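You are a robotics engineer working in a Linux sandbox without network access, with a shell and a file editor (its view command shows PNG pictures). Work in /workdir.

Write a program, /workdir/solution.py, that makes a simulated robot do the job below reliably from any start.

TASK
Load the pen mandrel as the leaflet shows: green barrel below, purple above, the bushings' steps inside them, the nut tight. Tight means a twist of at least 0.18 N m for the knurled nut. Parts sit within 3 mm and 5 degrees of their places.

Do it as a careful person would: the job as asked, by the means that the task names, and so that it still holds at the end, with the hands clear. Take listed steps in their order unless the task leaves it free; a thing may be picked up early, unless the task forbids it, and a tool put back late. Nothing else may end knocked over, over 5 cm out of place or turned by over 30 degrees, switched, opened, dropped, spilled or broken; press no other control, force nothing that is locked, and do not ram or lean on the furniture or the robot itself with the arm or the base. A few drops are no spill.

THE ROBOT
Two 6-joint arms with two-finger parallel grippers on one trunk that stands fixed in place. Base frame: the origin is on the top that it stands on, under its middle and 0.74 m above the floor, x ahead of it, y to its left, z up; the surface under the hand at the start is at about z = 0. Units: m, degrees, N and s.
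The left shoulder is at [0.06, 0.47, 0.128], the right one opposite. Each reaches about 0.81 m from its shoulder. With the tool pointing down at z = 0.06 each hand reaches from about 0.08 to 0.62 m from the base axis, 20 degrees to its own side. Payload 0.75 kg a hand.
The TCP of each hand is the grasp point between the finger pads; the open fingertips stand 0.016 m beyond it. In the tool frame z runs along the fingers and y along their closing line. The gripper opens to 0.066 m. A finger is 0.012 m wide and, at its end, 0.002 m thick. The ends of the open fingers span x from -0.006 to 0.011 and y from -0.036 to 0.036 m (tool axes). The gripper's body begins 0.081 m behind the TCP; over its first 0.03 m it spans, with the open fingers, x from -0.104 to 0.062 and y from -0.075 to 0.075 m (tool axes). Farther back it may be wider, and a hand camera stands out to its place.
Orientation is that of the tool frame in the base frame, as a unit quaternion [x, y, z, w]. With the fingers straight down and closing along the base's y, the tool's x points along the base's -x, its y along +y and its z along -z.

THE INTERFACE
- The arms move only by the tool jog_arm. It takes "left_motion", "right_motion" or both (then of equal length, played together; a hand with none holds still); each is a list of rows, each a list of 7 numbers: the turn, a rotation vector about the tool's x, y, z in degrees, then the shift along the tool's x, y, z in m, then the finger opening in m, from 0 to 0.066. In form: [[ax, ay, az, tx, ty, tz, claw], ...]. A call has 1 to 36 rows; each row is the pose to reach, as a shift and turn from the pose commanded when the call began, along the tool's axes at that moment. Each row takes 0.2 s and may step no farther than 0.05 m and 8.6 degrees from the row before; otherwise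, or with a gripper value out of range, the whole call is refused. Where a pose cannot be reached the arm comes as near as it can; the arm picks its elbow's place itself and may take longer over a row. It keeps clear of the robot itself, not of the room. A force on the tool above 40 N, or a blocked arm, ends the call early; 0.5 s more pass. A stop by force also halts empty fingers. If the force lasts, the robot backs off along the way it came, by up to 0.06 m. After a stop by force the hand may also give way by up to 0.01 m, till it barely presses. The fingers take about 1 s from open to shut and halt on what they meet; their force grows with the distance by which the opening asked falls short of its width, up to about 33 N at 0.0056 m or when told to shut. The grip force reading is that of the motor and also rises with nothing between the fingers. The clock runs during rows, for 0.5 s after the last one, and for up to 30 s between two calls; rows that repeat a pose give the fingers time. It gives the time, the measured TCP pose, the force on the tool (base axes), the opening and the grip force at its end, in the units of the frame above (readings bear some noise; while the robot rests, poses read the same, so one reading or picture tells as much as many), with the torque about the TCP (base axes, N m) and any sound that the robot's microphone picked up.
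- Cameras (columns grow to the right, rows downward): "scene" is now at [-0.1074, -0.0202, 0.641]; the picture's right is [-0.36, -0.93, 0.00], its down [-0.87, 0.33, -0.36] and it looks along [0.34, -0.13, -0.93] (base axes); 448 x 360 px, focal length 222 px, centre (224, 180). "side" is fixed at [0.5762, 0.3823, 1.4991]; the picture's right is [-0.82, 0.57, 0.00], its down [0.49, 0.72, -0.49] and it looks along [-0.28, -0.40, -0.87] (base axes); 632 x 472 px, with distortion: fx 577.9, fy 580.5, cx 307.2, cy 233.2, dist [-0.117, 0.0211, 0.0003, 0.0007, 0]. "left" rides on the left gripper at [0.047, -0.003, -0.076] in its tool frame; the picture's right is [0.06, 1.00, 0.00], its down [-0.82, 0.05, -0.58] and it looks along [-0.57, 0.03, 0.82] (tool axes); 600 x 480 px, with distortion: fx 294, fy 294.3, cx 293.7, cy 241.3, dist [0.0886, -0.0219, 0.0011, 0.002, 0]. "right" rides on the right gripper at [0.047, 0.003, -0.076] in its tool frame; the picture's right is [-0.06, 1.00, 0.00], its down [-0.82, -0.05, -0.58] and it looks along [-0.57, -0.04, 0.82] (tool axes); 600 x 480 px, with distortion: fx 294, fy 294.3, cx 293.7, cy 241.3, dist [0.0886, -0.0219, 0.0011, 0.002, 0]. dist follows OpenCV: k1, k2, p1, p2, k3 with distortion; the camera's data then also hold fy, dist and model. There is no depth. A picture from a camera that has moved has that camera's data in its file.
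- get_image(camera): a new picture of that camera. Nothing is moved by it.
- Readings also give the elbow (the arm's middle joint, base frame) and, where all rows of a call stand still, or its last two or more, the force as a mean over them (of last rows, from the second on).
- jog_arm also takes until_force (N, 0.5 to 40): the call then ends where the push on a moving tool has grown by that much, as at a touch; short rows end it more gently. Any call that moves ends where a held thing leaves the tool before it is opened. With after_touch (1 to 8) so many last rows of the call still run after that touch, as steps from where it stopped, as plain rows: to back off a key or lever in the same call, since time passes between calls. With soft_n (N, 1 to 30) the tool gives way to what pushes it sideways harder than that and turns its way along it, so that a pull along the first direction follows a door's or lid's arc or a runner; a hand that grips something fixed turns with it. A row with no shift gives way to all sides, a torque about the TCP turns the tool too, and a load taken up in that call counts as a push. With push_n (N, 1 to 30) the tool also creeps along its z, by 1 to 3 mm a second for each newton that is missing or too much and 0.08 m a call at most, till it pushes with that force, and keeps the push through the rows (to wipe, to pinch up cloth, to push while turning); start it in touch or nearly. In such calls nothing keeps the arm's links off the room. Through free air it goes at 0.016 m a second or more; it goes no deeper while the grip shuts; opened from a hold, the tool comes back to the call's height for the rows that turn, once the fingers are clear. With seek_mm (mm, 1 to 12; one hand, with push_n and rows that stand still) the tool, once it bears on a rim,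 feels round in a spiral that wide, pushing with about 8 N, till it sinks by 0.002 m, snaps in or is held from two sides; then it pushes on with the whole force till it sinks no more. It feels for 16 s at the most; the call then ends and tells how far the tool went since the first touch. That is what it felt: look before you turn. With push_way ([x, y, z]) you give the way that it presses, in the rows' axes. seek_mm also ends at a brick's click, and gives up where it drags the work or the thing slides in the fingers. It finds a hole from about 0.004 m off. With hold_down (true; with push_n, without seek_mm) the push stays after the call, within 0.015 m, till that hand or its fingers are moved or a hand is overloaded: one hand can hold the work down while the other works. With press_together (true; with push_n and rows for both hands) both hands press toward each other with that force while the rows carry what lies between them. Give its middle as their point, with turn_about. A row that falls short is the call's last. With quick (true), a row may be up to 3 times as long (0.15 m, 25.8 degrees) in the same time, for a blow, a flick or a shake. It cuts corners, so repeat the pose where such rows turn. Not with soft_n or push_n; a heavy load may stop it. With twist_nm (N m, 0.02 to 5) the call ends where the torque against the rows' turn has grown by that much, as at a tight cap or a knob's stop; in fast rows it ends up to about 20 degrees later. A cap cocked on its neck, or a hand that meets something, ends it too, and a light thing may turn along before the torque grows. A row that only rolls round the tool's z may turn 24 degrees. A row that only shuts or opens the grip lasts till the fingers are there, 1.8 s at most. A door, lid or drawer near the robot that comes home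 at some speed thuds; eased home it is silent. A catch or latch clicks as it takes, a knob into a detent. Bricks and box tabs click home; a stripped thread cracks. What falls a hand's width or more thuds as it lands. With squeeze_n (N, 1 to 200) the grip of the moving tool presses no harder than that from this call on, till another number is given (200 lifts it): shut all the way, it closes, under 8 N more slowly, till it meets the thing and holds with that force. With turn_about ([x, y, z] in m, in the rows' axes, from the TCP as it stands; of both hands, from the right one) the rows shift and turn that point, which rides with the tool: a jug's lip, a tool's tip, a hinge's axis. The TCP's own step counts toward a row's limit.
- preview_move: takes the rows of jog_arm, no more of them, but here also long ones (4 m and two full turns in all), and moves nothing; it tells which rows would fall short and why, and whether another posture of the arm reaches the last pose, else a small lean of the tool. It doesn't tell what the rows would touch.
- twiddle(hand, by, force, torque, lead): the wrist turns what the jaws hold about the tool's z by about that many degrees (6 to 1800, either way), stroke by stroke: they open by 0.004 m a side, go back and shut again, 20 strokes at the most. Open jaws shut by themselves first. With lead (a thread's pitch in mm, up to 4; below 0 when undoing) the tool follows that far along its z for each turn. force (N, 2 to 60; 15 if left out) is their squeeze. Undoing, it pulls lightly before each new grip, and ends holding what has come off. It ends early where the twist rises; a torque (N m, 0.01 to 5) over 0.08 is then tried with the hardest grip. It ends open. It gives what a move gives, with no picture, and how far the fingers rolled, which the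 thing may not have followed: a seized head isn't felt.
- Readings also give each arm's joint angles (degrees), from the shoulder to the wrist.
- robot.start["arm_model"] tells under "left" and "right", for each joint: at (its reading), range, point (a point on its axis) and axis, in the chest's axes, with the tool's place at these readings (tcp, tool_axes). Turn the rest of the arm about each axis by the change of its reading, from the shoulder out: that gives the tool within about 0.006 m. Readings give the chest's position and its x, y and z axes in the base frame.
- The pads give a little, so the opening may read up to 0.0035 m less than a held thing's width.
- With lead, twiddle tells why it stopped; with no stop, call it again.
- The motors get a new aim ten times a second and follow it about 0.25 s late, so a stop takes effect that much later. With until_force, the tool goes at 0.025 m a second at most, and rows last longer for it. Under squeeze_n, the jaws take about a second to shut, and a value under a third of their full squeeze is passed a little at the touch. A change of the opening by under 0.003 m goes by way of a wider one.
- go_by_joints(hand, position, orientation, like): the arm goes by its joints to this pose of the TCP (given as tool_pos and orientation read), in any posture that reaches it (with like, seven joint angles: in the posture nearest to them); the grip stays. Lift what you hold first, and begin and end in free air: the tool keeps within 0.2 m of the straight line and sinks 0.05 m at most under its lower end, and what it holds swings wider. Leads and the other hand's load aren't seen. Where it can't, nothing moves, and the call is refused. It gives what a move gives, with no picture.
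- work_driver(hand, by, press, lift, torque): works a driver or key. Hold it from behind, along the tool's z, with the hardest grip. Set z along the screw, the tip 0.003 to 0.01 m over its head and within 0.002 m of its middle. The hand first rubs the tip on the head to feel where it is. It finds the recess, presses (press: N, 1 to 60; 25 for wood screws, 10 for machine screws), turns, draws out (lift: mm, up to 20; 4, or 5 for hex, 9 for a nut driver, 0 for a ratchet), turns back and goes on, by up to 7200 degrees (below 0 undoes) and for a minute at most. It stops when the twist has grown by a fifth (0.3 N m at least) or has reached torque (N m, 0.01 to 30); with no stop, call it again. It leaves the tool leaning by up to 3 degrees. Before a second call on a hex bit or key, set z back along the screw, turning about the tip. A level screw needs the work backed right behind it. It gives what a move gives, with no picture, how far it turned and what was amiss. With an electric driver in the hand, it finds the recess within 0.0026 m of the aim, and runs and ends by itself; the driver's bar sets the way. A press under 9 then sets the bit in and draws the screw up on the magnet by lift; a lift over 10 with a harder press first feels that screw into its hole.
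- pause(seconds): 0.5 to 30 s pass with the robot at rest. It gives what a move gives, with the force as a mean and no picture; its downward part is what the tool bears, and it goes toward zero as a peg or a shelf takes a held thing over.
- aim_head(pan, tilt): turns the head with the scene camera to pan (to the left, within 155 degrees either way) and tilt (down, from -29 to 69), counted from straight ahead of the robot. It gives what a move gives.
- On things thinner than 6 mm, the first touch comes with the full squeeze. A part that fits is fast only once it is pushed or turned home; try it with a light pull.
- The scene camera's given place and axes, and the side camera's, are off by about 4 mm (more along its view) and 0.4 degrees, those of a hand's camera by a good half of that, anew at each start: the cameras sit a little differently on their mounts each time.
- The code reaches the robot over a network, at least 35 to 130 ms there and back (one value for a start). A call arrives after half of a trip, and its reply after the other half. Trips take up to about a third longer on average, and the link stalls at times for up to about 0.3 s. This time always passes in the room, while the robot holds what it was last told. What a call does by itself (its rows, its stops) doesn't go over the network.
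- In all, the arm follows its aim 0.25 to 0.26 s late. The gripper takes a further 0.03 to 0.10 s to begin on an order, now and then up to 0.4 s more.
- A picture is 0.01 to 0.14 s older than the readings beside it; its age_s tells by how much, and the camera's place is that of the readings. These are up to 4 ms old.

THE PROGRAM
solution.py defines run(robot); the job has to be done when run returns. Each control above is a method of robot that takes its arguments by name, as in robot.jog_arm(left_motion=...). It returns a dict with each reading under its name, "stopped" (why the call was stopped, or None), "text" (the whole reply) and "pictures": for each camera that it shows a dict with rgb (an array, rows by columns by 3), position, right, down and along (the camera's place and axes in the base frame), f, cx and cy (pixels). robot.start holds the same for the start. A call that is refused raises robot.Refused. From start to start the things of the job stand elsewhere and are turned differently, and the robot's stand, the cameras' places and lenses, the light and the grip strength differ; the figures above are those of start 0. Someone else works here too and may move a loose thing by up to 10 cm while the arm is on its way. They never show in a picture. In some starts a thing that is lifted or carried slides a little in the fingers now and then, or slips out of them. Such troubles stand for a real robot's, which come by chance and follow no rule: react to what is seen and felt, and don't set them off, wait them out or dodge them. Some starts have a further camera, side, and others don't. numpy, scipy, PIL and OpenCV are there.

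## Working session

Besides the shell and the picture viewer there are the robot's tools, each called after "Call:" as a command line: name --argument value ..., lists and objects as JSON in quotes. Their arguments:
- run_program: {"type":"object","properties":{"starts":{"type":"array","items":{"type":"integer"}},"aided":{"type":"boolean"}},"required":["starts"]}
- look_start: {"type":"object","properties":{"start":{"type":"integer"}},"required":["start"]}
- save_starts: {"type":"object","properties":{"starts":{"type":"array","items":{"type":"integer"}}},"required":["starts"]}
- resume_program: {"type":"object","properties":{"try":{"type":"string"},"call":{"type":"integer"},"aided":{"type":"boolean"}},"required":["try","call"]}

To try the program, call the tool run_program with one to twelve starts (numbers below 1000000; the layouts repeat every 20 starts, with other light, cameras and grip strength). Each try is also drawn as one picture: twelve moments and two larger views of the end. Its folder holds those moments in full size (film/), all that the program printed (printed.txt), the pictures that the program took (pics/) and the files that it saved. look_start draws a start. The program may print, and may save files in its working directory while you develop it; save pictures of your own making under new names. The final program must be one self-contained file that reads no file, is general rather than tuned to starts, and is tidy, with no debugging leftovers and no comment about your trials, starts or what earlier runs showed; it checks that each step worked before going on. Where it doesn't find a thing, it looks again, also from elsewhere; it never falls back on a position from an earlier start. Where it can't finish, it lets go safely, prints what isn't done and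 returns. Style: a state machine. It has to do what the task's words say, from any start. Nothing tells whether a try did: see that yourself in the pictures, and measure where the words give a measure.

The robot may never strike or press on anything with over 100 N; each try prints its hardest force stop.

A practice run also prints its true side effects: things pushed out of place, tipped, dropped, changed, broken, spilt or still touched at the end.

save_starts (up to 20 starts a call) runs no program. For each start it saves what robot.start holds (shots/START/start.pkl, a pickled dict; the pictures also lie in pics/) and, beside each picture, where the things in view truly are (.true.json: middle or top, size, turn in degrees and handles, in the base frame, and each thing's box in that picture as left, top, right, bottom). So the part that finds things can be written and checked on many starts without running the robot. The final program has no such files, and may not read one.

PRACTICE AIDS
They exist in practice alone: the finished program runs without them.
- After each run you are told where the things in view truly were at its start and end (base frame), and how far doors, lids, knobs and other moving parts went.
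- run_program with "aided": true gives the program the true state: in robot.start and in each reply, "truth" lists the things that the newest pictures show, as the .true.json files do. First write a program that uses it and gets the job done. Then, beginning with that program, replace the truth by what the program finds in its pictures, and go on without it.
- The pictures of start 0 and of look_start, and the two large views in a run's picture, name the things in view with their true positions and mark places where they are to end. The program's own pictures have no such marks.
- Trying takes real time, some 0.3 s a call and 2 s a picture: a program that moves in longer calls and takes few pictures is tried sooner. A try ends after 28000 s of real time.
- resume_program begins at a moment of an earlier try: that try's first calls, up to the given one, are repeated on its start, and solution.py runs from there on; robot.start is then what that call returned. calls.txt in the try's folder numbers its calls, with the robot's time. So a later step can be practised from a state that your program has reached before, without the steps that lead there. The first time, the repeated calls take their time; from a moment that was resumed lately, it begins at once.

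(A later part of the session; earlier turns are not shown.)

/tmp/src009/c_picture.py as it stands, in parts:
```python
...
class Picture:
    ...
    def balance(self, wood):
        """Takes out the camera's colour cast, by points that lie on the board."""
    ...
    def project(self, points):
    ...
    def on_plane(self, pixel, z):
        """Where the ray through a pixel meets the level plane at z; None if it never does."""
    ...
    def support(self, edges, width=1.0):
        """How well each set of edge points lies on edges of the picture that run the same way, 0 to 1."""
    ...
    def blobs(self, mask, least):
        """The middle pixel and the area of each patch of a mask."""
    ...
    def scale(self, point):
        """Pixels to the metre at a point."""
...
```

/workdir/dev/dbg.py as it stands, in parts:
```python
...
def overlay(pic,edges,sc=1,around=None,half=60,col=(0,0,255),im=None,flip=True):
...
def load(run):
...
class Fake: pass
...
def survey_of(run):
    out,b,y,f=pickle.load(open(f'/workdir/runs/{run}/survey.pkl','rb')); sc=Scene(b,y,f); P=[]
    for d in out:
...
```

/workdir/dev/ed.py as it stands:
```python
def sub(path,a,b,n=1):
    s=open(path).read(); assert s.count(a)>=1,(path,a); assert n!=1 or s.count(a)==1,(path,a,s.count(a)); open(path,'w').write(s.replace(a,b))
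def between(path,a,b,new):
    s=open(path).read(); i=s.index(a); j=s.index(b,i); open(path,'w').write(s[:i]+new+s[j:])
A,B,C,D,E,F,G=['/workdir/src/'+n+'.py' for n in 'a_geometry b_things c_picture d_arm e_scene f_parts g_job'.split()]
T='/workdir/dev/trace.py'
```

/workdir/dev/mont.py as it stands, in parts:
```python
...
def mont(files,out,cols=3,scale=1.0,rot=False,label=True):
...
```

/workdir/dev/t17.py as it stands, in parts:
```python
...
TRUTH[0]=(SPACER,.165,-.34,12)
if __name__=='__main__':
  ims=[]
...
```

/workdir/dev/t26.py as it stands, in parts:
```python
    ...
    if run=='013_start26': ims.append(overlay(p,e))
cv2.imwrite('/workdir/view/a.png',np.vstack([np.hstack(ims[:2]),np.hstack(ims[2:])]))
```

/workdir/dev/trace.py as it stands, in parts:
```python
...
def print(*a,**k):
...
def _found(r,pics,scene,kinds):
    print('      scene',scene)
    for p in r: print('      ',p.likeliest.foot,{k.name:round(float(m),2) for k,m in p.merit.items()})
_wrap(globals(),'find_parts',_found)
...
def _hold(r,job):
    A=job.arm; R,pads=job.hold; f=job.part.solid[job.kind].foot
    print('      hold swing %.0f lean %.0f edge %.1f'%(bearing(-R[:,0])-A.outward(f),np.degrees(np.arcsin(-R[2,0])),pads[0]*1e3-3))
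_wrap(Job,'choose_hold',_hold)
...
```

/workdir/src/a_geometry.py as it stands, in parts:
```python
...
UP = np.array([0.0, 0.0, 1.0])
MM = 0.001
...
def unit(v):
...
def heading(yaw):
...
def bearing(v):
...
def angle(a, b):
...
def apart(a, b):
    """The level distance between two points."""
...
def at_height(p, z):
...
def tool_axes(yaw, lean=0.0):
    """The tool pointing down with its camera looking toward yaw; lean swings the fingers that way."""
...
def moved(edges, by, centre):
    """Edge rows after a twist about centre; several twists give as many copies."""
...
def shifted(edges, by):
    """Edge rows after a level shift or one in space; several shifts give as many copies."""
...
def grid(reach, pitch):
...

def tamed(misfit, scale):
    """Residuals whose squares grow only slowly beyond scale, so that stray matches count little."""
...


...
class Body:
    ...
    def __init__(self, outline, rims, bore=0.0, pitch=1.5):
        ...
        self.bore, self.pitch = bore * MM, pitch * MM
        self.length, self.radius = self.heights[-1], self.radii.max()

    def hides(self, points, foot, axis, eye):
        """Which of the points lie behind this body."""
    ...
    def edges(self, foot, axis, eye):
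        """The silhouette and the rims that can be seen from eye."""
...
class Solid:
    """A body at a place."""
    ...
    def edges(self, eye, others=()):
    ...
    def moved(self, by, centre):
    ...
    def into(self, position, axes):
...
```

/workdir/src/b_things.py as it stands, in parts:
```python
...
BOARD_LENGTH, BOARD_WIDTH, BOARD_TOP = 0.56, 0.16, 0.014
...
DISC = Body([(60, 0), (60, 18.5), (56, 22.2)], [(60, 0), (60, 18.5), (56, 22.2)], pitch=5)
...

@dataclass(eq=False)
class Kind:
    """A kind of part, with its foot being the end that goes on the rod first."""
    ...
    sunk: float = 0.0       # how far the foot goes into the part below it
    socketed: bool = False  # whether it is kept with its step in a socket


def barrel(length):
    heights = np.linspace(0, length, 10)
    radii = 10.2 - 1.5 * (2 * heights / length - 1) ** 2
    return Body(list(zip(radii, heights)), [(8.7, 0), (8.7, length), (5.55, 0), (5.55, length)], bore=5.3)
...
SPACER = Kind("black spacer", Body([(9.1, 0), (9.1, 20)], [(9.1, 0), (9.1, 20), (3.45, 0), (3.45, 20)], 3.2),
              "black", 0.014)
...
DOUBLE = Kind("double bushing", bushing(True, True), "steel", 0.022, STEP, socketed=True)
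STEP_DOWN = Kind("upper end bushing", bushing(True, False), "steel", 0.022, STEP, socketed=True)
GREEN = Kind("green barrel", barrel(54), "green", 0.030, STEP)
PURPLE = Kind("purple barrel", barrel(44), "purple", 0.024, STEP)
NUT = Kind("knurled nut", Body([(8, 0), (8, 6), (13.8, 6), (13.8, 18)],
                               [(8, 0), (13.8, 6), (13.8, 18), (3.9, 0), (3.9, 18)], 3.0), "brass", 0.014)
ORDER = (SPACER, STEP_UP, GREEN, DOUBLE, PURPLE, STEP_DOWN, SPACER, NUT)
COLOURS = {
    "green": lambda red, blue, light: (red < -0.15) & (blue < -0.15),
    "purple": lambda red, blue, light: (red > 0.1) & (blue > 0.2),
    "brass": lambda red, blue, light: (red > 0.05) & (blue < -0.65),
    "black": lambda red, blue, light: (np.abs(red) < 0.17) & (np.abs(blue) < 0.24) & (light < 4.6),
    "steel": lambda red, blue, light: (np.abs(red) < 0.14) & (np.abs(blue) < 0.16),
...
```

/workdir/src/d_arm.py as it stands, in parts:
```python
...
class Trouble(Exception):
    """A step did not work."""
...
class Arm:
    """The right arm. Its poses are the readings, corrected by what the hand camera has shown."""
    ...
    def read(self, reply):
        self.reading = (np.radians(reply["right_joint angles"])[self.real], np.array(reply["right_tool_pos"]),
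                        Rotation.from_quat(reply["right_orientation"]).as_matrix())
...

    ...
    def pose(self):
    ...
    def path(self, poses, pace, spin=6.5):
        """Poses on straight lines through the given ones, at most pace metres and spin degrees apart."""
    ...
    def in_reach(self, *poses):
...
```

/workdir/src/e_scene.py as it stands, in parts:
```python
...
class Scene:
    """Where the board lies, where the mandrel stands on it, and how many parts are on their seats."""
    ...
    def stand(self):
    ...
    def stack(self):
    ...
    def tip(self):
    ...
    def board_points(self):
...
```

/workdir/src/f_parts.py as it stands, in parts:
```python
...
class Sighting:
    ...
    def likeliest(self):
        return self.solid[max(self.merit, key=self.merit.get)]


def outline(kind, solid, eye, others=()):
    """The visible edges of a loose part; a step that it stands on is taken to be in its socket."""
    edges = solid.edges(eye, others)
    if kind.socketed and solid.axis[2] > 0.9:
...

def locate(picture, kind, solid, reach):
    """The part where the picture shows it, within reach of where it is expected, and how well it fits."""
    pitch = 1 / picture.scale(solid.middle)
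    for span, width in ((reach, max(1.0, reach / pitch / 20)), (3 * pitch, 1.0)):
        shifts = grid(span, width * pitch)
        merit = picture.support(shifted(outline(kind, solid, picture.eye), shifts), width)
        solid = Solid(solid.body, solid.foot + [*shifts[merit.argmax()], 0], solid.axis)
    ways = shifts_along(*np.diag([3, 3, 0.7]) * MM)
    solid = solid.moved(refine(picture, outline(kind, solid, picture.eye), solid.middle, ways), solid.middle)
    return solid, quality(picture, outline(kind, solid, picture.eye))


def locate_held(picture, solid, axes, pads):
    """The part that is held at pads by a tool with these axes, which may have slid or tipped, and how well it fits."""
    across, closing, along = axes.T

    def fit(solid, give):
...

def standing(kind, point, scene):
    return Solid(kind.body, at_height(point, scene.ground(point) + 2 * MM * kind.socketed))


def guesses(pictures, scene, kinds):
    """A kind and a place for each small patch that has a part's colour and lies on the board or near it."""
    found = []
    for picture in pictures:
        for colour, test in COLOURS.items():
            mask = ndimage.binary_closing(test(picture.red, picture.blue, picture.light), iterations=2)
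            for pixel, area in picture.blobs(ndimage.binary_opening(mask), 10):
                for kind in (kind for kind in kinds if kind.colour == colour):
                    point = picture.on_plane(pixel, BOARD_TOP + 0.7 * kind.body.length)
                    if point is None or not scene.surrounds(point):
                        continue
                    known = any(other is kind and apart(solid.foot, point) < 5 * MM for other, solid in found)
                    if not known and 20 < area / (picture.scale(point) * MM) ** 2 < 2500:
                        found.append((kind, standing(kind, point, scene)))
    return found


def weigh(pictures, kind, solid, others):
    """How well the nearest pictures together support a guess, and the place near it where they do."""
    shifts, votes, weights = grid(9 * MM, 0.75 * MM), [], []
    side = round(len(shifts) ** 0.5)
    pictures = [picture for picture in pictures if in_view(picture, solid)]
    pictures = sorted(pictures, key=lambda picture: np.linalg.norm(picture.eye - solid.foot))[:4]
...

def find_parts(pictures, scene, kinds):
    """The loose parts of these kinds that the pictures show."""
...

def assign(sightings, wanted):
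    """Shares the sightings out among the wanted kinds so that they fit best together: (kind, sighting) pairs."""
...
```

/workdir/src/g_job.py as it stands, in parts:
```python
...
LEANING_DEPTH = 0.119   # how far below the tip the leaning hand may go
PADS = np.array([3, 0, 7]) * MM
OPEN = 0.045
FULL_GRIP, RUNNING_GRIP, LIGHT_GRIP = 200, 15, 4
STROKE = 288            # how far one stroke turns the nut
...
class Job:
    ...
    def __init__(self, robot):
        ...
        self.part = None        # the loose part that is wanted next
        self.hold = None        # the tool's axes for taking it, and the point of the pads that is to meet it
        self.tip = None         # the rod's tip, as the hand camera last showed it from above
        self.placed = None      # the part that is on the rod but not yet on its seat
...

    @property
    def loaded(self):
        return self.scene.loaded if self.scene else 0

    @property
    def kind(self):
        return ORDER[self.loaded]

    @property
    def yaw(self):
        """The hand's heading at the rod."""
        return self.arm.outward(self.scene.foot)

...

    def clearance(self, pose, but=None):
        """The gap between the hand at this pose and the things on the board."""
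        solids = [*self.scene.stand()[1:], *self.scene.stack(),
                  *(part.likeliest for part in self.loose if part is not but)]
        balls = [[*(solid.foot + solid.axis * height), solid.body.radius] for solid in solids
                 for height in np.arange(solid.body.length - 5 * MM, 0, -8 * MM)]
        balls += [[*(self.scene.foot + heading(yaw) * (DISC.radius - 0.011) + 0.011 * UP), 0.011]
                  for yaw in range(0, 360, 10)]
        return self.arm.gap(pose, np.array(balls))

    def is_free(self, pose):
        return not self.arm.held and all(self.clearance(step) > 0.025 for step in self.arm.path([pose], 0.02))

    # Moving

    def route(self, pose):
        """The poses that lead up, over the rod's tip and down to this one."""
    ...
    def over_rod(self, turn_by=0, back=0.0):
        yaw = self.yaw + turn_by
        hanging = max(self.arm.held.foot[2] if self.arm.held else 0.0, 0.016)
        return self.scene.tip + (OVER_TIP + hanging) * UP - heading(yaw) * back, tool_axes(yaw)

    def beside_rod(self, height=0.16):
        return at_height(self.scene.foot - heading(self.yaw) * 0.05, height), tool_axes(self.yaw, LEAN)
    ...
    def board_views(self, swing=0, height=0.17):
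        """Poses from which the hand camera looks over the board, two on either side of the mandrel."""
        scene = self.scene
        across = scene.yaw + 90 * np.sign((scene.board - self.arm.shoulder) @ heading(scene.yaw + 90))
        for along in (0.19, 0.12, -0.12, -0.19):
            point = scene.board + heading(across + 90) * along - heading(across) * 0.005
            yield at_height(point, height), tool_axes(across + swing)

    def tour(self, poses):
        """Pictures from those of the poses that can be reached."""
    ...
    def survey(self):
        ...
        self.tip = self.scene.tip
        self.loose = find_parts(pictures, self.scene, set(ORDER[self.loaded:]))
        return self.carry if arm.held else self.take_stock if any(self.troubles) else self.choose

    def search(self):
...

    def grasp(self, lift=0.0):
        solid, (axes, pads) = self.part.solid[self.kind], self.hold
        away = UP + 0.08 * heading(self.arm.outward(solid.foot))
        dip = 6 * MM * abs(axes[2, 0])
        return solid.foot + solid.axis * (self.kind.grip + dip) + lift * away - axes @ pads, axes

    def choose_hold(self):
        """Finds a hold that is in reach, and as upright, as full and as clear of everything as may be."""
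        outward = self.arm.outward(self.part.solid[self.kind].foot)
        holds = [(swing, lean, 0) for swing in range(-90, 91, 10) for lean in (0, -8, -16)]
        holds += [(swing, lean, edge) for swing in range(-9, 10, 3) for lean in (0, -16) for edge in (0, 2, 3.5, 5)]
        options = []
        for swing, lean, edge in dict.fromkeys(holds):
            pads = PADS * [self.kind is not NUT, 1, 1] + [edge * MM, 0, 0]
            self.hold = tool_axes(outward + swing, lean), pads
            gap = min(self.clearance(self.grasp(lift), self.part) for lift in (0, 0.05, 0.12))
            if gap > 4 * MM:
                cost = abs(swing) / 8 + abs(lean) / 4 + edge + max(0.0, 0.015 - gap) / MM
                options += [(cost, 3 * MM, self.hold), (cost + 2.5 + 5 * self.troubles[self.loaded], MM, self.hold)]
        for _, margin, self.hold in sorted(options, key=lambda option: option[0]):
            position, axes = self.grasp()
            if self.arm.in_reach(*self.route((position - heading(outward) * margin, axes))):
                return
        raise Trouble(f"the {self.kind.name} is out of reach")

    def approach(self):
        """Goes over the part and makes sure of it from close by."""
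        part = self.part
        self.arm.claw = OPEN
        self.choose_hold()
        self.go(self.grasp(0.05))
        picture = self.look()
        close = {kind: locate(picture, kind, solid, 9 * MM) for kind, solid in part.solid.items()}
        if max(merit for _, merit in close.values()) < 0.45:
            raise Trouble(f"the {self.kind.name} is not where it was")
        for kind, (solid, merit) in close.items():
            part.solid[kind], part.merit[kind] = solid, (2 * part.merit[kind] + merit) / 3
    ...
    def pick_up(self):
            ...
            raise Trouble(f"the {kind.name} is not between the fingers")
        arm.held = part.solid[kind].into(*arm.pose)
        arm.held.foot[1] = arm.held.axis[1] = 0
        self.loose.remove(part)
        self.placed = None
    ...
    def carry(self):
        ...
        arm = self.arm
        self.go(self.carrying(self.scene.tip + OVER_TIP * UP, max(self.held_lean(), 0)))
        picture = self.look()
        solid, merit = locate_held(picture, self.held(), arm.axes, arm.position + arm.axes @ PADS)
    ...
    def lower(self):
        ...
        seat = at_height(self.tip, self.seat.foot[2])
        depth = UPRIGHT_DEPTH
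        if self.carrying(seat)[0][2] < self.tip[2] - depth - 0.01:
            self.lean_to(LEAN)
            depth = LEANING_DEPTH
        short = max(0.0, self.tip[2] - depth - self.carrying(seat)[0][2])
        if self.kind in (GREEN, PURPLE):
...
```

```bash
cd /workdir/dev && cat > replay.py <<'E'
from dbg import *
class Done(Exception): pass
class Replay:
    """Feeds logged replies; skips calls whose names differ (previews)."""
    class Refused(Exception): pass
    def __init__(s,L): s.L=L; s.start=L[0][2]; s.k=0
    def __getattr__(s,name):
        def call(**kw):
            s.k+=1
            if s.k>=len(s.L): raise Done()
            n,_,r=s.L[s.k]; assert n==name,(s.k,n,name)
            return r
        return call
def surveyed(run):
    L=load(run); R=Replay(L); job=Job(R); got={}
    import dbg
    g=Job.survey.__globals__; fp=g['find_parts']
    def spy(P,sc,kinds): got['P']=P; return fp(P,sc,kinds)
    g['find_parts']=spy
    try: job.find_mandrel(); job.survey()
    finally: g['find_parts']=fp
    return job,got['P'],L
E
cat > t63.py <<'E'
from replay import *
job,P,L=surveyed('018_start63')
pt=np.array([.166,0,.016]); so=Solid(DOUBLE.body,pt)
ims=[]
for p in P:
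    if in_view(p,so):
        ims.append(overlay(p,outline(DOUBLE,so,p.eye)[:0+1],4,so.middle,40))
        m=COLOURS['steel'](p.red,p.blue,p.light); m=ndimage.binary_opening(ndimage.binary_closing(m,iterations=2))
        c=p.project(so.middle).astype(int); c=np.clip(c,40,p.size-40)
        ims.append(cv2.cvtColor(cv2.resize((m[c[1]-40:c[1]+40,c[0]-40:c[0]+40]*255).astype(np.uint8),None,fx=4,fy=4,interpolation=0),cv2.COLOR_GRAY2BGR)[::-1,::-1].copy())
        print(np.linalg.norm(p.eye-pt),p.project(so.middle),tint(p,DOUBLE,so),locate(p,DOUBLE,so,.005)[1])
mont(ims,'/workdir/view/a.png',4)
print([(k.name,s.foot) for k,s in guesses(P,job.scene,set(ORDER)) if apart(s.foot,pt)<.03])
print(weigh(P,DOUBLE,so,job.scene.stand()))
job,P,L=surveyed('018_start69')
mont([overlay(p,job.scene.edges(p.eye)) for p in P[2:]],'/workdir/view/b.png',3)
E
time python t63.py
```

```text
0.4429588050523974 [200.0846 247.9311] 0.5510204081632653 0.510825626185683
0.38496683027428075 [434.5656 146.635 ] 0.42857142857142855 0.5628934065500896
0.22621053663199356 [372.7318  50.1906] 0.7142857142857143 0.4925574794892342
0.25221597832523224 [499.5942  42.3442] 0.7551020408163265 0.5677790795603106
[('black spacer', array([0.165 , 0.0055, 0.014 ])), ('lower end bushing', array([0.1654, 0.004 , 0.014 ])), ('upper end bushing', array([0.1654, 0.004 , 0.016 ])), ('double bushing', array([ 0.1664, -0.    ,  0.016 ])), ('black spacer', array([0.1693, 0.0279, 0.014 ])), ('lower end bushing', array([0.1696, 0.027 , 0.014 ])), ('upper end bushing', array([0.1696, 0.027 , 0.016 ])), ('double bushing', array([0.1682, 0.0142, 0.016 ]))]
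(np.float64(0.43726836615285947), Solid(body=<dbg.Body object at 0x7f0846c8e250>, foot=array([0.1668, 0.    , 0.016 ]), axis=array([0., 0., 1.])))
real	1m52.832s
user	1m57.317s
sys	0m4.202s
```

View /workdir/view/a.png

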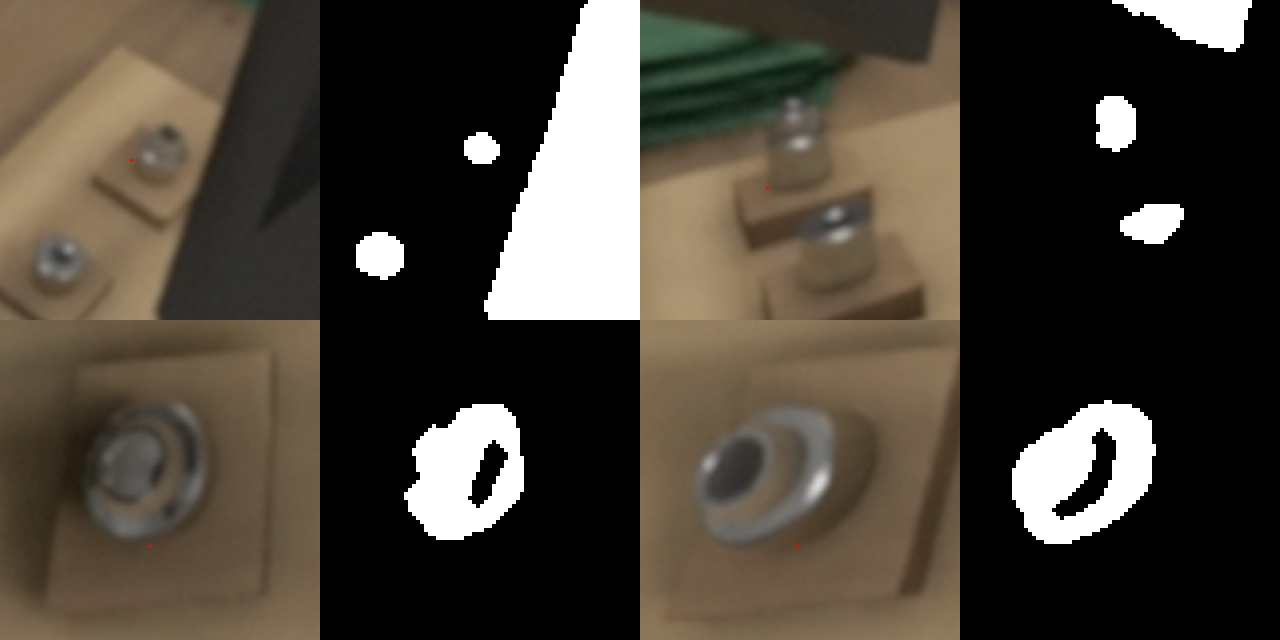

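View /workdir/view/b.png

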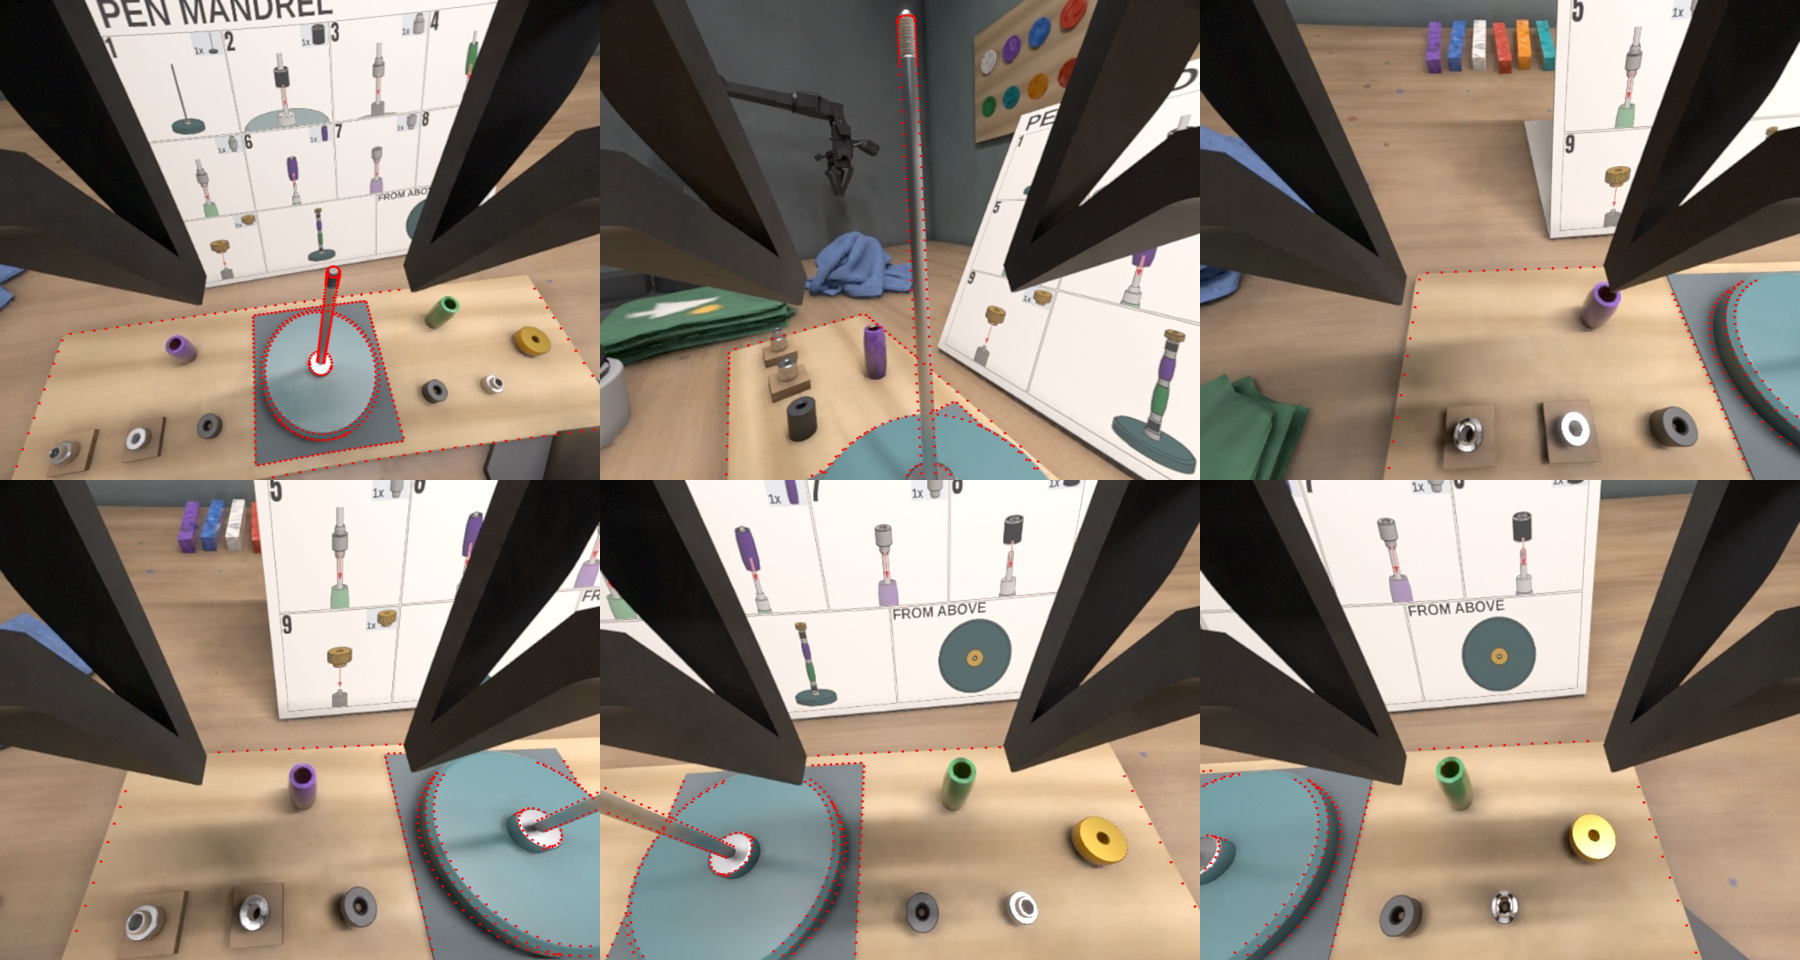

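```bash
cd /workdir/dev && cat > cache.py <<'E'
"""Replays surveys (and the final search of drop runs) and caches the placed pictures."""
from replay import *
import os
def dump(P): return [dict(rgb=p.rgb,eye=p.eye,axes=p.axes,focal=p.focal,centre=p.centre,dist=p.dist,blocked=p.blocked,call=getattr(p,'call',None),opening=getattr(p,'opening',None)) for p in P]
for run in sys.argv[1:]:
    if os.path.exists(f'/workdir/runs/{run}/survey.pkl'): continue
    try: job,P,L=surveyed(run)
    except Exception as e: print(run,repr(e)); continue
    sc=job.scene; pickle.dump((dump(P),sc.board,sc.yaw,sc.foot),open(f'/workdir/runs/{run}/survey.pkl','wb'))
    A=job.arm; pickle.dump((A.errors,A.eye,A.view,A.mounts),open(f'/workdir/runs/{run}/arm.pkl','wb'))
    print(run,'ok',flush=True)
E
export OMP_NUM_THREADS=1 OPENBLAS_NUM_THREADS=1
(python cache.py 018_start7{0,1} 018_start6{3,4,5,6} 017_start{0,1,2,49,51,53} 016_start4{0,1,2,3} > /tmp/c1.txt 2>&1 &) ; (python cache.py 018_start7{2,3,4} 018_start6{7,8,9} 017_start5{5,7,9} 016_start4{4,5,6,7,8} 016_start5{0,2,4} > /tmp/c2.txt 2>&1 &)
python - <<'E'
from dbg import *
ims=[]
for s in (70,71,72,73):
    L=load(f'018_start{s}')
    k=[i for i,c in enumerate(L) if c[0]=='get_image' and c[1]['camera']=='right'][-10:]
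    print(s,k)
    ims+= [L[i][2]['pictures']['right']['rgb'][::-1,::-1,::-1][200:] for i in (k[0],k[3],k[5])]
    seen={}
    for n,kw,r in L[k[0]:]:
        for t in r.get('truth') or []:
            if any(w in t['name'] for w in('spacer','bushing','barrel','nut')): seen[(t['name'],tuple(np.round(t['centre'],2)))]=(t['centre'],t.get('yaw'),t.get('tilt'))
    for (n,_),v in seen.items(): print('  ',n,v)
mont(ims,'/workdir/view/a.png',3)
E
grep -h DROP ../runs/018_start7[0-3]/trace.txt
```

```text
70 [219, 222, 225, 228, 231, 234, 237, 240, 243, 246]
   black spacer ([0.165, -0.121, 0.024], 91.0, 0)
   end bushing ([0.172, -0.372, 0.022], 152.0, 90)
   green pen barrel ([0.262, -0.345, 0.024], 135.0, 90)
   purple pen barrel ([0.235, -0.09, 0.036], 97.0, 0)
   end bushing ([0.207, -0.034, 0.022], 136.0, 90)
   black spacer ([0.182, -0.316, 0.023], 147.0, 90)
   knurled nut ([0.203, -0.458, 0.023], -93.0, 0)
   double bushing ([0.162, -0.01, 0.037], 85.0, 0)
71 [186, 189, 193, 196, 199, 202, 205, 208, 211, 214]
   black spacer ([0.064, -0.133, 0.01], 99.0, 0)
   end bushing ([0.179, -0.39, 0.025], 95.0, 0)
   green pen barrel ([0.264, -0.342, 0.024], 133.0, 90)
   double bushing ([0.087, -0.043, 0.008], 92.0, 90)
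   purple pen barrel ([0.195, -0.106, 0.024], 95.0, 90)
   end bushing ([0.192, -0.08, 0.022], 60.0, 90)
   black spacer ([0.259, -0.318, 0.023], 118.0, 90)
   knurled nut ([0.216, -0.46, 0.023], -92.0, 0)
72 [173, 176, 179, 182, 185, 188, 191, 194, 197, 200]
   black spacer ([0.136, -0.077, 0.023], 37.0, 90)
   end bushing ([0.199, -0.357, 0.025], 99.0, 0)
   green pen barrel ([0.201, -0.327, 0.024], 33.0, 90)
   double bushing ([0.131, -0.12, 0.022], -3.0, 90)
   purple pen barrel ([0.256, -0.12, 0.024], 63.0, 90)
   end bushing ([0.178, -0.099, 0.022], 58.0, 90)
   black spacer ([0.151, -0.282, 0.025], -112.0, 90)
   knurled nut ([0.232, -0.407, 0.023], -97.0, 0)
73 [276, 279, 283, 286, 289, 292, 295, 298, 301, 304]
   black spacer ([0.28, 0.148, 0.009], -174.0, 90)
   end bushing ([0.13, -0.385, 0.022], 134.0, 90)
   green pen barrel ([0.32, -0.366, 0.01], 11.0, 90)
   double bushing ([0.15, -0.147, 0.022], 29.0, 90)
   purple pen barrel ([0.321, -0.062, 0.01], 110.0, 90)
   end bushing ([0.001, -0.069, 0.008], 146.0, 90)
   black spacer ([0.23, -0.492, 0.023], -92.0, 90)
   knurled nut ([0.231, -0.24, 0.047], -48.0, 180)
      DROP black spacer [ 0.1687 -0.3318  0.0737]
      DROP lower end bushing [ 0.1731 -0.3891  0.0703]
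      DROP green barrel [ 0.2414 -0.3608  0.0886]
      DROP double bushing [ 0.1574 -0.0012  0.0838]
      DROP purple barrel [ 0.2323 -0.0811  0.0873]
      DROP upper end bushing [ 0.1605 -0.0522  0.0837]
      DROP black spacer [ 0.1632 -0.1107  0.075 ]
      DROP knurled nut [ 0.2062 -0.4533  0.071 ]
      DROP black spacer [ 0.1757 -0.337   0.1772]
      DROP lower end bushing [ 0.1894 -0.3847  0.1782]
      DROP green barrel [ 0.2448 -0.3653  0.1955]
      DROP double bushing [ 0.156  -0.0439  0.1951]
      DROP purple barrel [ 0.2342 -0.0978  0.1939]
      DROP upper end bushing [ 0.1645 -0.0701  0.1928]
      DROP black spacer [ 0.1671 -0.1167  0.1791]
      DROP knurled nut [ 0.2242 -0.4589  0.2176]
      DROP black spacer [ 0.1636 -0.3363  0.2739]
      DROP lower end bushing [ 0.1995 -0.3553  0.293 ]
      DROP green barrel [ 0.2294 -0.3516  0.313 ]
      DROP double bushing [ 0.1455 -0.0801  0.3036]
      DROP purple barrel [ 0.2248 -0.1052  0.305 ]
      DROP upper end bushing [ 0.1637 -0.1022  0.3034]
      DROP black spacer [ 0.1633 -0.1168  0.2748]
      DROP black spacer [ 0.1979 -0.2455  0.2937]
      DROP lower end bushing [ 0.2011 -0.2438  0.2939]
      DROP green barrel [ 0.2079 -0.2421  0.311 ]
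      DROP double bushing [ 0.1956 -0.2075  0.3044]
      DROP purple barrel [ 0.2053 -0.2084  0.3065]
      DROP upper end bushing [ 0.197  -0.2094  0.3018]
      DROP black spacer [ 0.1974 -0.2078  0.294 ]
      DROP knurled nut [ 0.2043 -0.2658  0.2958]
```

View /workdir/view/a.png

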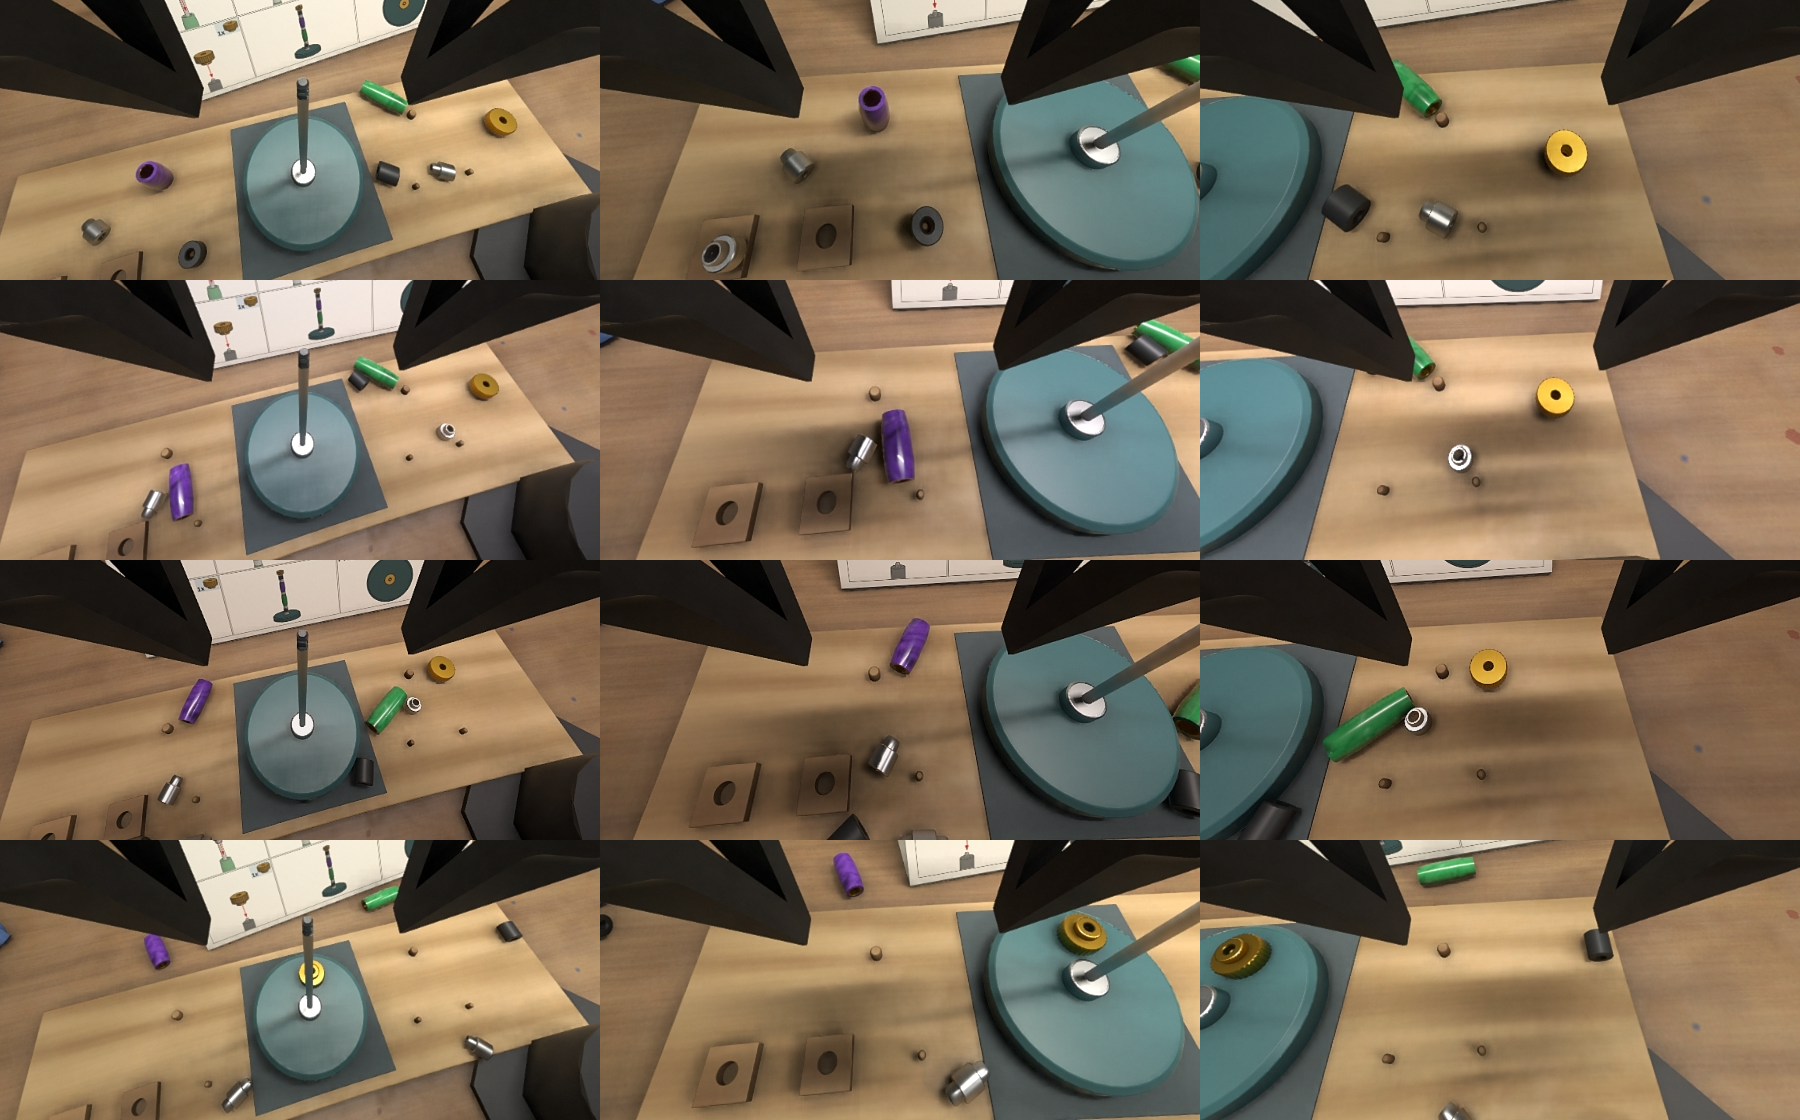

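```bash
cd /workdir/dev && cp -r ../src /tmp/src_before_lying && python - <<'E'
from ed import *
sub(A,'''    @property
    def top(self):
        return self.foot + self.axis * self.body.length

''','''    @property
    def top(self):
        return self.foot + self.axis * self.body.length

    @property
    def lies(self):
        return abs(self.axis[2]) < 0.5

    def reversed(self):
        return Solid(self.body, self.top, -self.axis)

''')
between(F,'def locate(picture','def locate_held(','''def locate(picture, kind, solid, reach):
    """The part where the picture shows it, within reach of where it is expected, and how well it fits."""
    pitch = 1 / picture.scale(solid.middle)
    for span, width in ((reach, max(1.0, reach / pitch / 20)), (3 * pitch, 1.0)):
        shifts, trials = grid(span, width * pitch), []
        for yaw in np.radians((-10, -5, 0, 5, 10)) if solid.lies else (0,):
            turned = solid.moved([0, 0, yaw, 0, 0, 0], solid.middle)
            merit = picture.support(shifted(outline(kind, turned, picture.eye), shifts), width)
            trials.append((merit.max(), Solid(solid.body, turned.foot + [*shifts[merit.argmax()], 0], turned.axis)))
        solid = best_of(trials)[1]
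    ways = np.vstack([shifts_along(*np.diag([3, 3, 0.7]) * MM), turns_about([0, 0, 3 * solid.lies])])
    solid = solid.moved(refine(picture, outline(kind, solid, picture.eye), solid.middle, ways), solid.middle)
    return solid, quality(picture, outline(kind, solid, picture.eye))


''')
between(F,'def standing(kind','def weigh(','''def standing(kind, point, scene):
    return Solid(kind.body, at_height(point, scene.ground(point) + 2 * MM * kind.socketed))


def lying(kind, point, scene, yaw):
    middle = at_height(point, scene.ground(point) + kind.body.radius)
    return Solid(kind.body, middle - heading(yaw) * kind.body.length / 2, heading(yaw))


def spots(pictures, scene, colour, height):
    """The places of the small patches of a colour on the board or near it, if they are so high over the ground."""
    found = []
    for picture in pictures:
        mask = ndimage.binary_closing(COLOURS[colour](picture.red, picture.blue, picture.light), iterations=2)
        for pixel, area in picture.blobs(ndimage.binary_opening(mask), 10):
            point = picture.on_plane(pixel, BOARD_TOP + height)
            if point is None or not scene.surrounds(point):
                continue
            point = picture.on_plane(pixel, scene.ground(point) + height)
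            known = any(apart(other, point) < 5 * MM for other in found)
            if not known and 20 < area / (picture.scale(point) * MM) ** 2 < 2500:
                found.append(point)
    return found


''')
between(F,'def find_parts(','def assign(','''def find_parts(pictures, scene, kinds, fallen=None):
    """The loose parts of these kinds that the pictures show; one of the fallen kind may lie on its side."""
    rated = [(*weigh(pictures, kind, standing(kind, point, scene), scene.stand()), kind)
             for kind in kinds for point in spots(pictures, scene, kind.colour, 0.7 * kind.body.length)]
    if fallen:
        yaws = range(0, 180 if fallen.reversible else 360, 15)
        rated += [(*best_of(weigh(pictures, fallen, lying(fallen, point, scene, yaw), scene.stand()) for yaw in yaws),
                   fallen) for point in spots(pictures, scene, fallen.colour, fallen.body.radius)]
    found = []
    for merit, solid, kind in sorted(rated, key=lambda item: -item[0]):
        same = [part for part in found if apart(part.likeliest.middle, solid.middle) < 14 * MM]
        if same:
            same[0].merit.setdefault(kind, merit)
            same[0].solid.setdefault(kind, solid)
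        elif merit > FAINT:
            found.append(Sighting({kind: merit}, {kind: solid}))
    return found


''')
sub(F,'''@dataclass(eq=False)
class Sighting:''','''FAINT, PLAIN = 0.3, 0.47   # how well a part's outline must fit to be worth a closer look, and to be believed


@dataclass(eq=False)
class Sighting:''')
sub(A,'''def tamed(misfit''','''def best_of(trials):
    """Of tuples that begin with a merit, the one with the highest."""
    return max(trials, key=lambda trial: trial[0])


def tamed(misfit''')
sub(B,'''    socketed: bool = False  # whether it is kept with its step in a socket
''','''    socketed: bool = False  # whether it is kept with its step in a socket

    @property
    def reversible(self):
        return np.allclose(self.body.radii, self.body.radii[::-1], atol=0.01 * MM, rtol=0)
''')
E
python -c "
from dbg import *
print([(k.name,k.reversible) for k in ORDER])"; cat /tmp/c1.txt /tmp/c2.txt
```

```text
[('black spacer', True), ('lower end bushing', False), ('green barrel', True), ('double bushing', True), ('purple barrel', True), ('upper end bushing', False), ('black spacer', True), ('knurled nut', False)]
018_start70 ok
018_start71 ok
018_start72 ok
018_start73 ok
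```

```bash
cd /workdir/dev && python - <<'E'
from ed import *
sub(A,'''        self.length, self.radius = self.heights[-1], self.radii.max()
''','''        self.length, self.radius = self.heights[-1], self.radii.max()
        self.belly = self.heights[self.radii > self.radius - 0.1 * MM].mean()
''')
sub(G,'''PADS = np.array([3, 0, 7]) * MM
''','''PADS = np.array([3, 0, 7]) * MM
PAD_TIPS = np.array([2.5, 0, 11.5]) * MM
''')
sub(G,'''        self.hold = None        # the tool's axes for taking it, and the point of the pads that is to meet it
''','''        self.hold = None        # the hand's swing and lean for taking it, and the point of the pads that is to meet it
''')
between(G,'    def clearance(self','    def is_free(','''    def clearance(self, pose, but=None):
        """The gap between the hand at this pose and the things on the board or behind it."""
        scene = self.scene
        solids = [*scene.stand()[1:], *scene.stack(),
                  *(part.likeliest for part in self.loose if part is not but and part.is_plain)]
        balls = [[*(solid.foot + solid.axis * height), solid.body.radius] for solid in solids
                 for height in np.arange(solid.body.length - 5 * MM, 0, -8 * MM)]
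        balls += [[*(scene.foot + heading(yaw) * (DISC.radius - 0.011) + 0.011 * UP), 0.011]
                  for yaw in range(0, 360, 10)]
        behind, huge = heading(self.across), 10.0
        balls += [[*(scene.board + behind * (BOARD_WIDTH / 2 + 0.05) + huge * unit(behind - UP / 2)), huge]]
        return self.arm.gap(pose, np.array(balls))

''')
sub(G,'''    @property
    def seat(self):''','''    @property
    def across(self):
        """The heading across the board, away from the robot."""
        scene = self.scene
        return scene.yaw + 90 * np.sign((scene.board - self.arm.shoulder) @ heading(scene.yaw + 90))

    @property
    def seat(self):''')
between(G,'''        scene = self.scene
        across = scene.yaw''','    def tour(','''        for along in (0.19, 0.12, -0.12, -0.19):
            point = self.scene.board + heading(self.across + 90) * along - heading(self.across) * 0.005
            yield at_height(point, height), tool_axes(self.across + swing)

''')
between(G,'    def route(self','    def go(','''    def passing_height(self, axes):
        """The height at which a tool with these axes, and what it holds, passes over the rod's tip."""
        corners = [[0, 0, 0.016], [0.075, 0, -0.06], *([self.arm.held.foot] if self.arm.held else [])]
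        return self.scene.tip[2] + OVER_TIP - (corners @ axes[2]).min()

    def route(self, pose):
        """The poses that lead up, over the rod's tip and down to this one."""
        arm = self.arm
        height = max(self.passing_height(axes) for axes in (arm.axes, pose[1], tool_axes(0)))
        ends = []
        for position, axes in (arm.pose, pose):
            yaw = arm.outward(position)
            over = at_height(arm.shoulder + heading(yaw) * np.clip(apart(position, arm.shoulder), 0.17, 0.4), height)
            clear = position + (over - position) * [0.3, 0.3, 0]
            unwound = [(over, tool_axes(yaw))] if axes[:, 1] @ heading(yaw + 90) < 0 else []
            ends.append([(at_height(position, max(position[2], 0.05)), axes),
                         (at_height(clear, max(position[2], 0.12)), axes), (over, axes), *unwound])
        return [*ends[0], *reversed(ends[1]), pose]

''')
between(G,'''        hanging = max(self.arm.held.foot[2] if''','    def beside_rod(','''        axes = tool_axes(yaw)
        return at_height(self.scene.foot - heading(yaw) * back, self.passing_height(axes)), axes

''')
sub(G,'''        self.loose = find_parts(pictures, self.scene, set(ORDER[self.loaded:]))
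        return self.choose
''','''        fallen = None if self.kind is NUT else self.kind
        self.loose = find_parts(pictures, self.scene, set(ORDER[self.loaded:]), fallen)
        return self.choose
''')
between(G,'    def grasp(self','    def approach(','''    def grasp(self, lift=0.0):
        """The pose for taking the wanted part, or one that is so far above it."""
        solid, (swing, lean, pads) = self.part.solid[self.kind], self.hold
        outward = self.arm.outward(solid.middle)
        axes = tool_axes((bearing(solid.axis) if solid.lies else outward) + swing, lean)
        height = solid.body.belly if solid.lies else self.kind.grip + 6 * MM * abs(axes[2, 0])
        return solid.foot + solid.axis * height + lift * (UP + 0.08 * heading(outward)) - axes @ pads, axes

    def holds(self, solid):
        """The ways to take a part, each with a cost. One that lies is taken so that leaning over sets it upright."""
        if solid.lies:
            swings = (0, 180) if self.kind.reversible else (0,)
            return [(angle(heading(bearing(solid.axis) + swing), heading(self.arm.outward(solid.middle))) / 30
                     + cost, (swing, lean, PAD_TIPS)) for swing in swings for cost, lean in enumerate((-30, -22, -15))]
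        holds = [(swing, lean, 0) for swing in range(-90, 91, 10) for lean in (0, -8, -16)]
        holds += [(swing, lean, edge) for swing in range(-9, 10, 3) for lean in (0, -16) for edge in (0, 2, 3.5, 5)]
        pads = PADS * [self.kind is not NUT, 1, 1]
        return [(abs(swing) / 8 + abs(lean) / 4 + edge, (swing, lean, pads + [edge * MM, 0, 0]))
                for swing, lean, edge in dict.fromkeys(holds)]

    def choose_hold(self):
        """Finds a hold that is in reach, and as cheap and as clear of everything as may be."""
        solid, options = self.part.solid[self.kind], []
        self.arm.claw = 2 * solid.body.radius + 0.014 if solid.lies else OPEN
        for cost, self.hold in self.holds(solid):
            gap = min(self.clearance(self.grasp(lift), self.part) for lift in (0, 0.05, 0.12))
            if gap > 4 * MM:
                cost += max(0.0, 0.015 - gap) / MM
                options += [(cost, 3 * MM, self.hold), (cost + 2.5 + 5 * self.troubles[self.loaded], MM, self.hold)]
        for _, margin, self.hold in sorted(options, key=lambda option: option[0]):
            position, axes = self.grasp()
            if self.arm.in_reach(*self.route((position - heading(self.arm.outward(position)) * margin, axes))):
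                return
        raise Trouble(f"the {self.kind.name} is out of reach")

''')
sub(G,'''        part = self.part
        self.arm.claw = OPEN
''','''        part = self.part
''')
sub(G,'''        arm.held = part.solid[kind].into(*arm.pose)
''','''        held = part.solid[kind].into(*arm.pose)
        arm.held = held.reversed() if held.axis[0] > 0.7 else held
''')
sub(G,'''        self.go(self.carrying(self.scene.tip + OVER_TIP * UP, max(self.held_lean(), 0)))
''','''        above = OVER_TIP if self.held_lean() < LEAN else 0.015
        self.go(self.carrying(self.scene.tip + above * UP, max(self.held_lean(), 0)))
''')
between(G,'''        depth = UPRIGHT_DEPTH
''','''        short = max(''','''        depth = UPRIGHT_DEPTH if self.held_lean() < LEAN else FLAT_DEPTH
        if self.carrying(seat)[0][2] < self.tip[2] - depth - 0.01:
            self.lean_to(LEAN)
            depth = LEANING_DEPTH
''')
sub(G,'''PADS = np.array([3, 0, 7]) * MM
''','''FLAT_DEPTH = 0.045      # and how far the hand that leans still more
PADS = np.array([3, 0, 7]) * MM
''')
sub(F,'''        return self.solid[max(self.merit, key=self.merit.get)]
''','''        return self.solid[max(self.merit, key=self.merit.get)]

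    @property
    def is_plain(self):
        return max(self.merit.values()) > PLAIN
''')
sub(T,'''    A=job.arm; R,pads=job.hold; f=job.part.solid[job.kind].foot
    print('      hold swing %.0f lean %.0f edge %.1f'%(bearing(-R[:,0])-A.outward(f),np.degrees(np.arcsin(-R[2,0])),pads[0]*1e3-3))''','''    A=job.arm; sw,le,pads=job.hold; so=job.part.solid[job.kind]
    print('      hold swing %.0f lean %.0f edge %.1f'%(sw,le,pads[0]*1e3-3),'LIES %.0f'%((bearing(so.axis)+sw-A.outward(so.middle)+180)%360-180) if so.lies else '')''')
sub(T,"print('      ',p.likeliest.foot,{","print('      ',p.likeliest.middle,'L%.0f'%bearing(p.likeliest.axis) if p.likeliest.lies else '',{")
E
cat > tl.py <<'E'
from replay import *
import time
def search_pics(run):
    L=load(run); r=Fake(); r.start=L[0][2]; A=Arm(r)
    A.errors,A.eye,A.view,A.mounts=pickle.load(open(f'/workdir/runs/{run}/arm.pkl','rb'))
    _,b,y,f=pickle.load(open(f'/workdir/runs/{run}/survey.pkl','rb')); sc=Scene(b,y,f)
    ks=[i for i,c in enumerate(L) if c[0]=='get_image' and c[1]['camera']=='right'][-10:]; P=[]; seen={}
    for k,(n,kw,rep) in enumerate(L):
        if 'right_tool_pos' in rep: A.read(rep)
        if k in ks: P.append(A.picture(rep['pictures']['right'])); P[-1].balance(sc.board_points())
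        if k>=ks[0]:
            for t in rep.get('truth') or []:
                if any(w in t['name'] for w in('spacer','bushing','barrel','nut')): seen[(t['name'],tuple(np.round(t['centre'],2)))]=t
    return P,sc,list(seen.values())
if __name__=='__main__':
  for run in sys.argv[1:]:
    P,sc,T=search_pics(run); off=(sc.foot-[.2,-.23,0])*[1,1,0]; print(run,off); ims=[]
    for kind in (SPACER,STEP_DOWN,GREEN,DOUBLE,PURPLE):
        t0=time.process_time(); S=find_parts(P,sc,set(ORDER),kind); dt=time.process_time()-t0
        print(' ',kind.name,'%.0fs'%dt)
        for p in S:
            if p.merit.get(kind,0)<.36: continue
            so=p.solid[kind]; t=min(T,key=lambda t:apart(np.array(t['centre'])+off,so.middle))
            print('     %.2f'%p.merit[kind],'best',max(p.merit,key=p.merit.get).name,'%.2f'%max(p.merit.values()),'L%.0f'%bearing(so.axis) if so.lies else 'S','|',t['name'],t['tilt'],((so.middle-off-t['centre'])*1e3).round())
            if so.lies and p.merit[kind]>.45:
                q=min((q for q in P if in_view(q,so)),key=lambda q:np.linalg.norm(q.eye-so.middle)); s2,m=locate(q,kind,so,.005)
                im=overlay(q,s2.edges(q.eye),3,s2.middle,45); cv2.putText(im,f'{kind.name[:9]} {m:.2f} r{locate(q,kind,so.reversed(),.009)[1]:.2f}',(3,16),0,.55,(255,255,255),2); ims.append(im)
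    mont(ims,f'/workdir/view/{run}.png',7)
E
export OMP_NUM_THREADS=1; time python tl.py 018_start70 018_start71; cat /tmp/c1.txt /tmp/c2.txt | wc -l
```

```text
Still running in the background as job /tmp/bash_jobs.1000/dbe45d50b506 (pid 6619).
```

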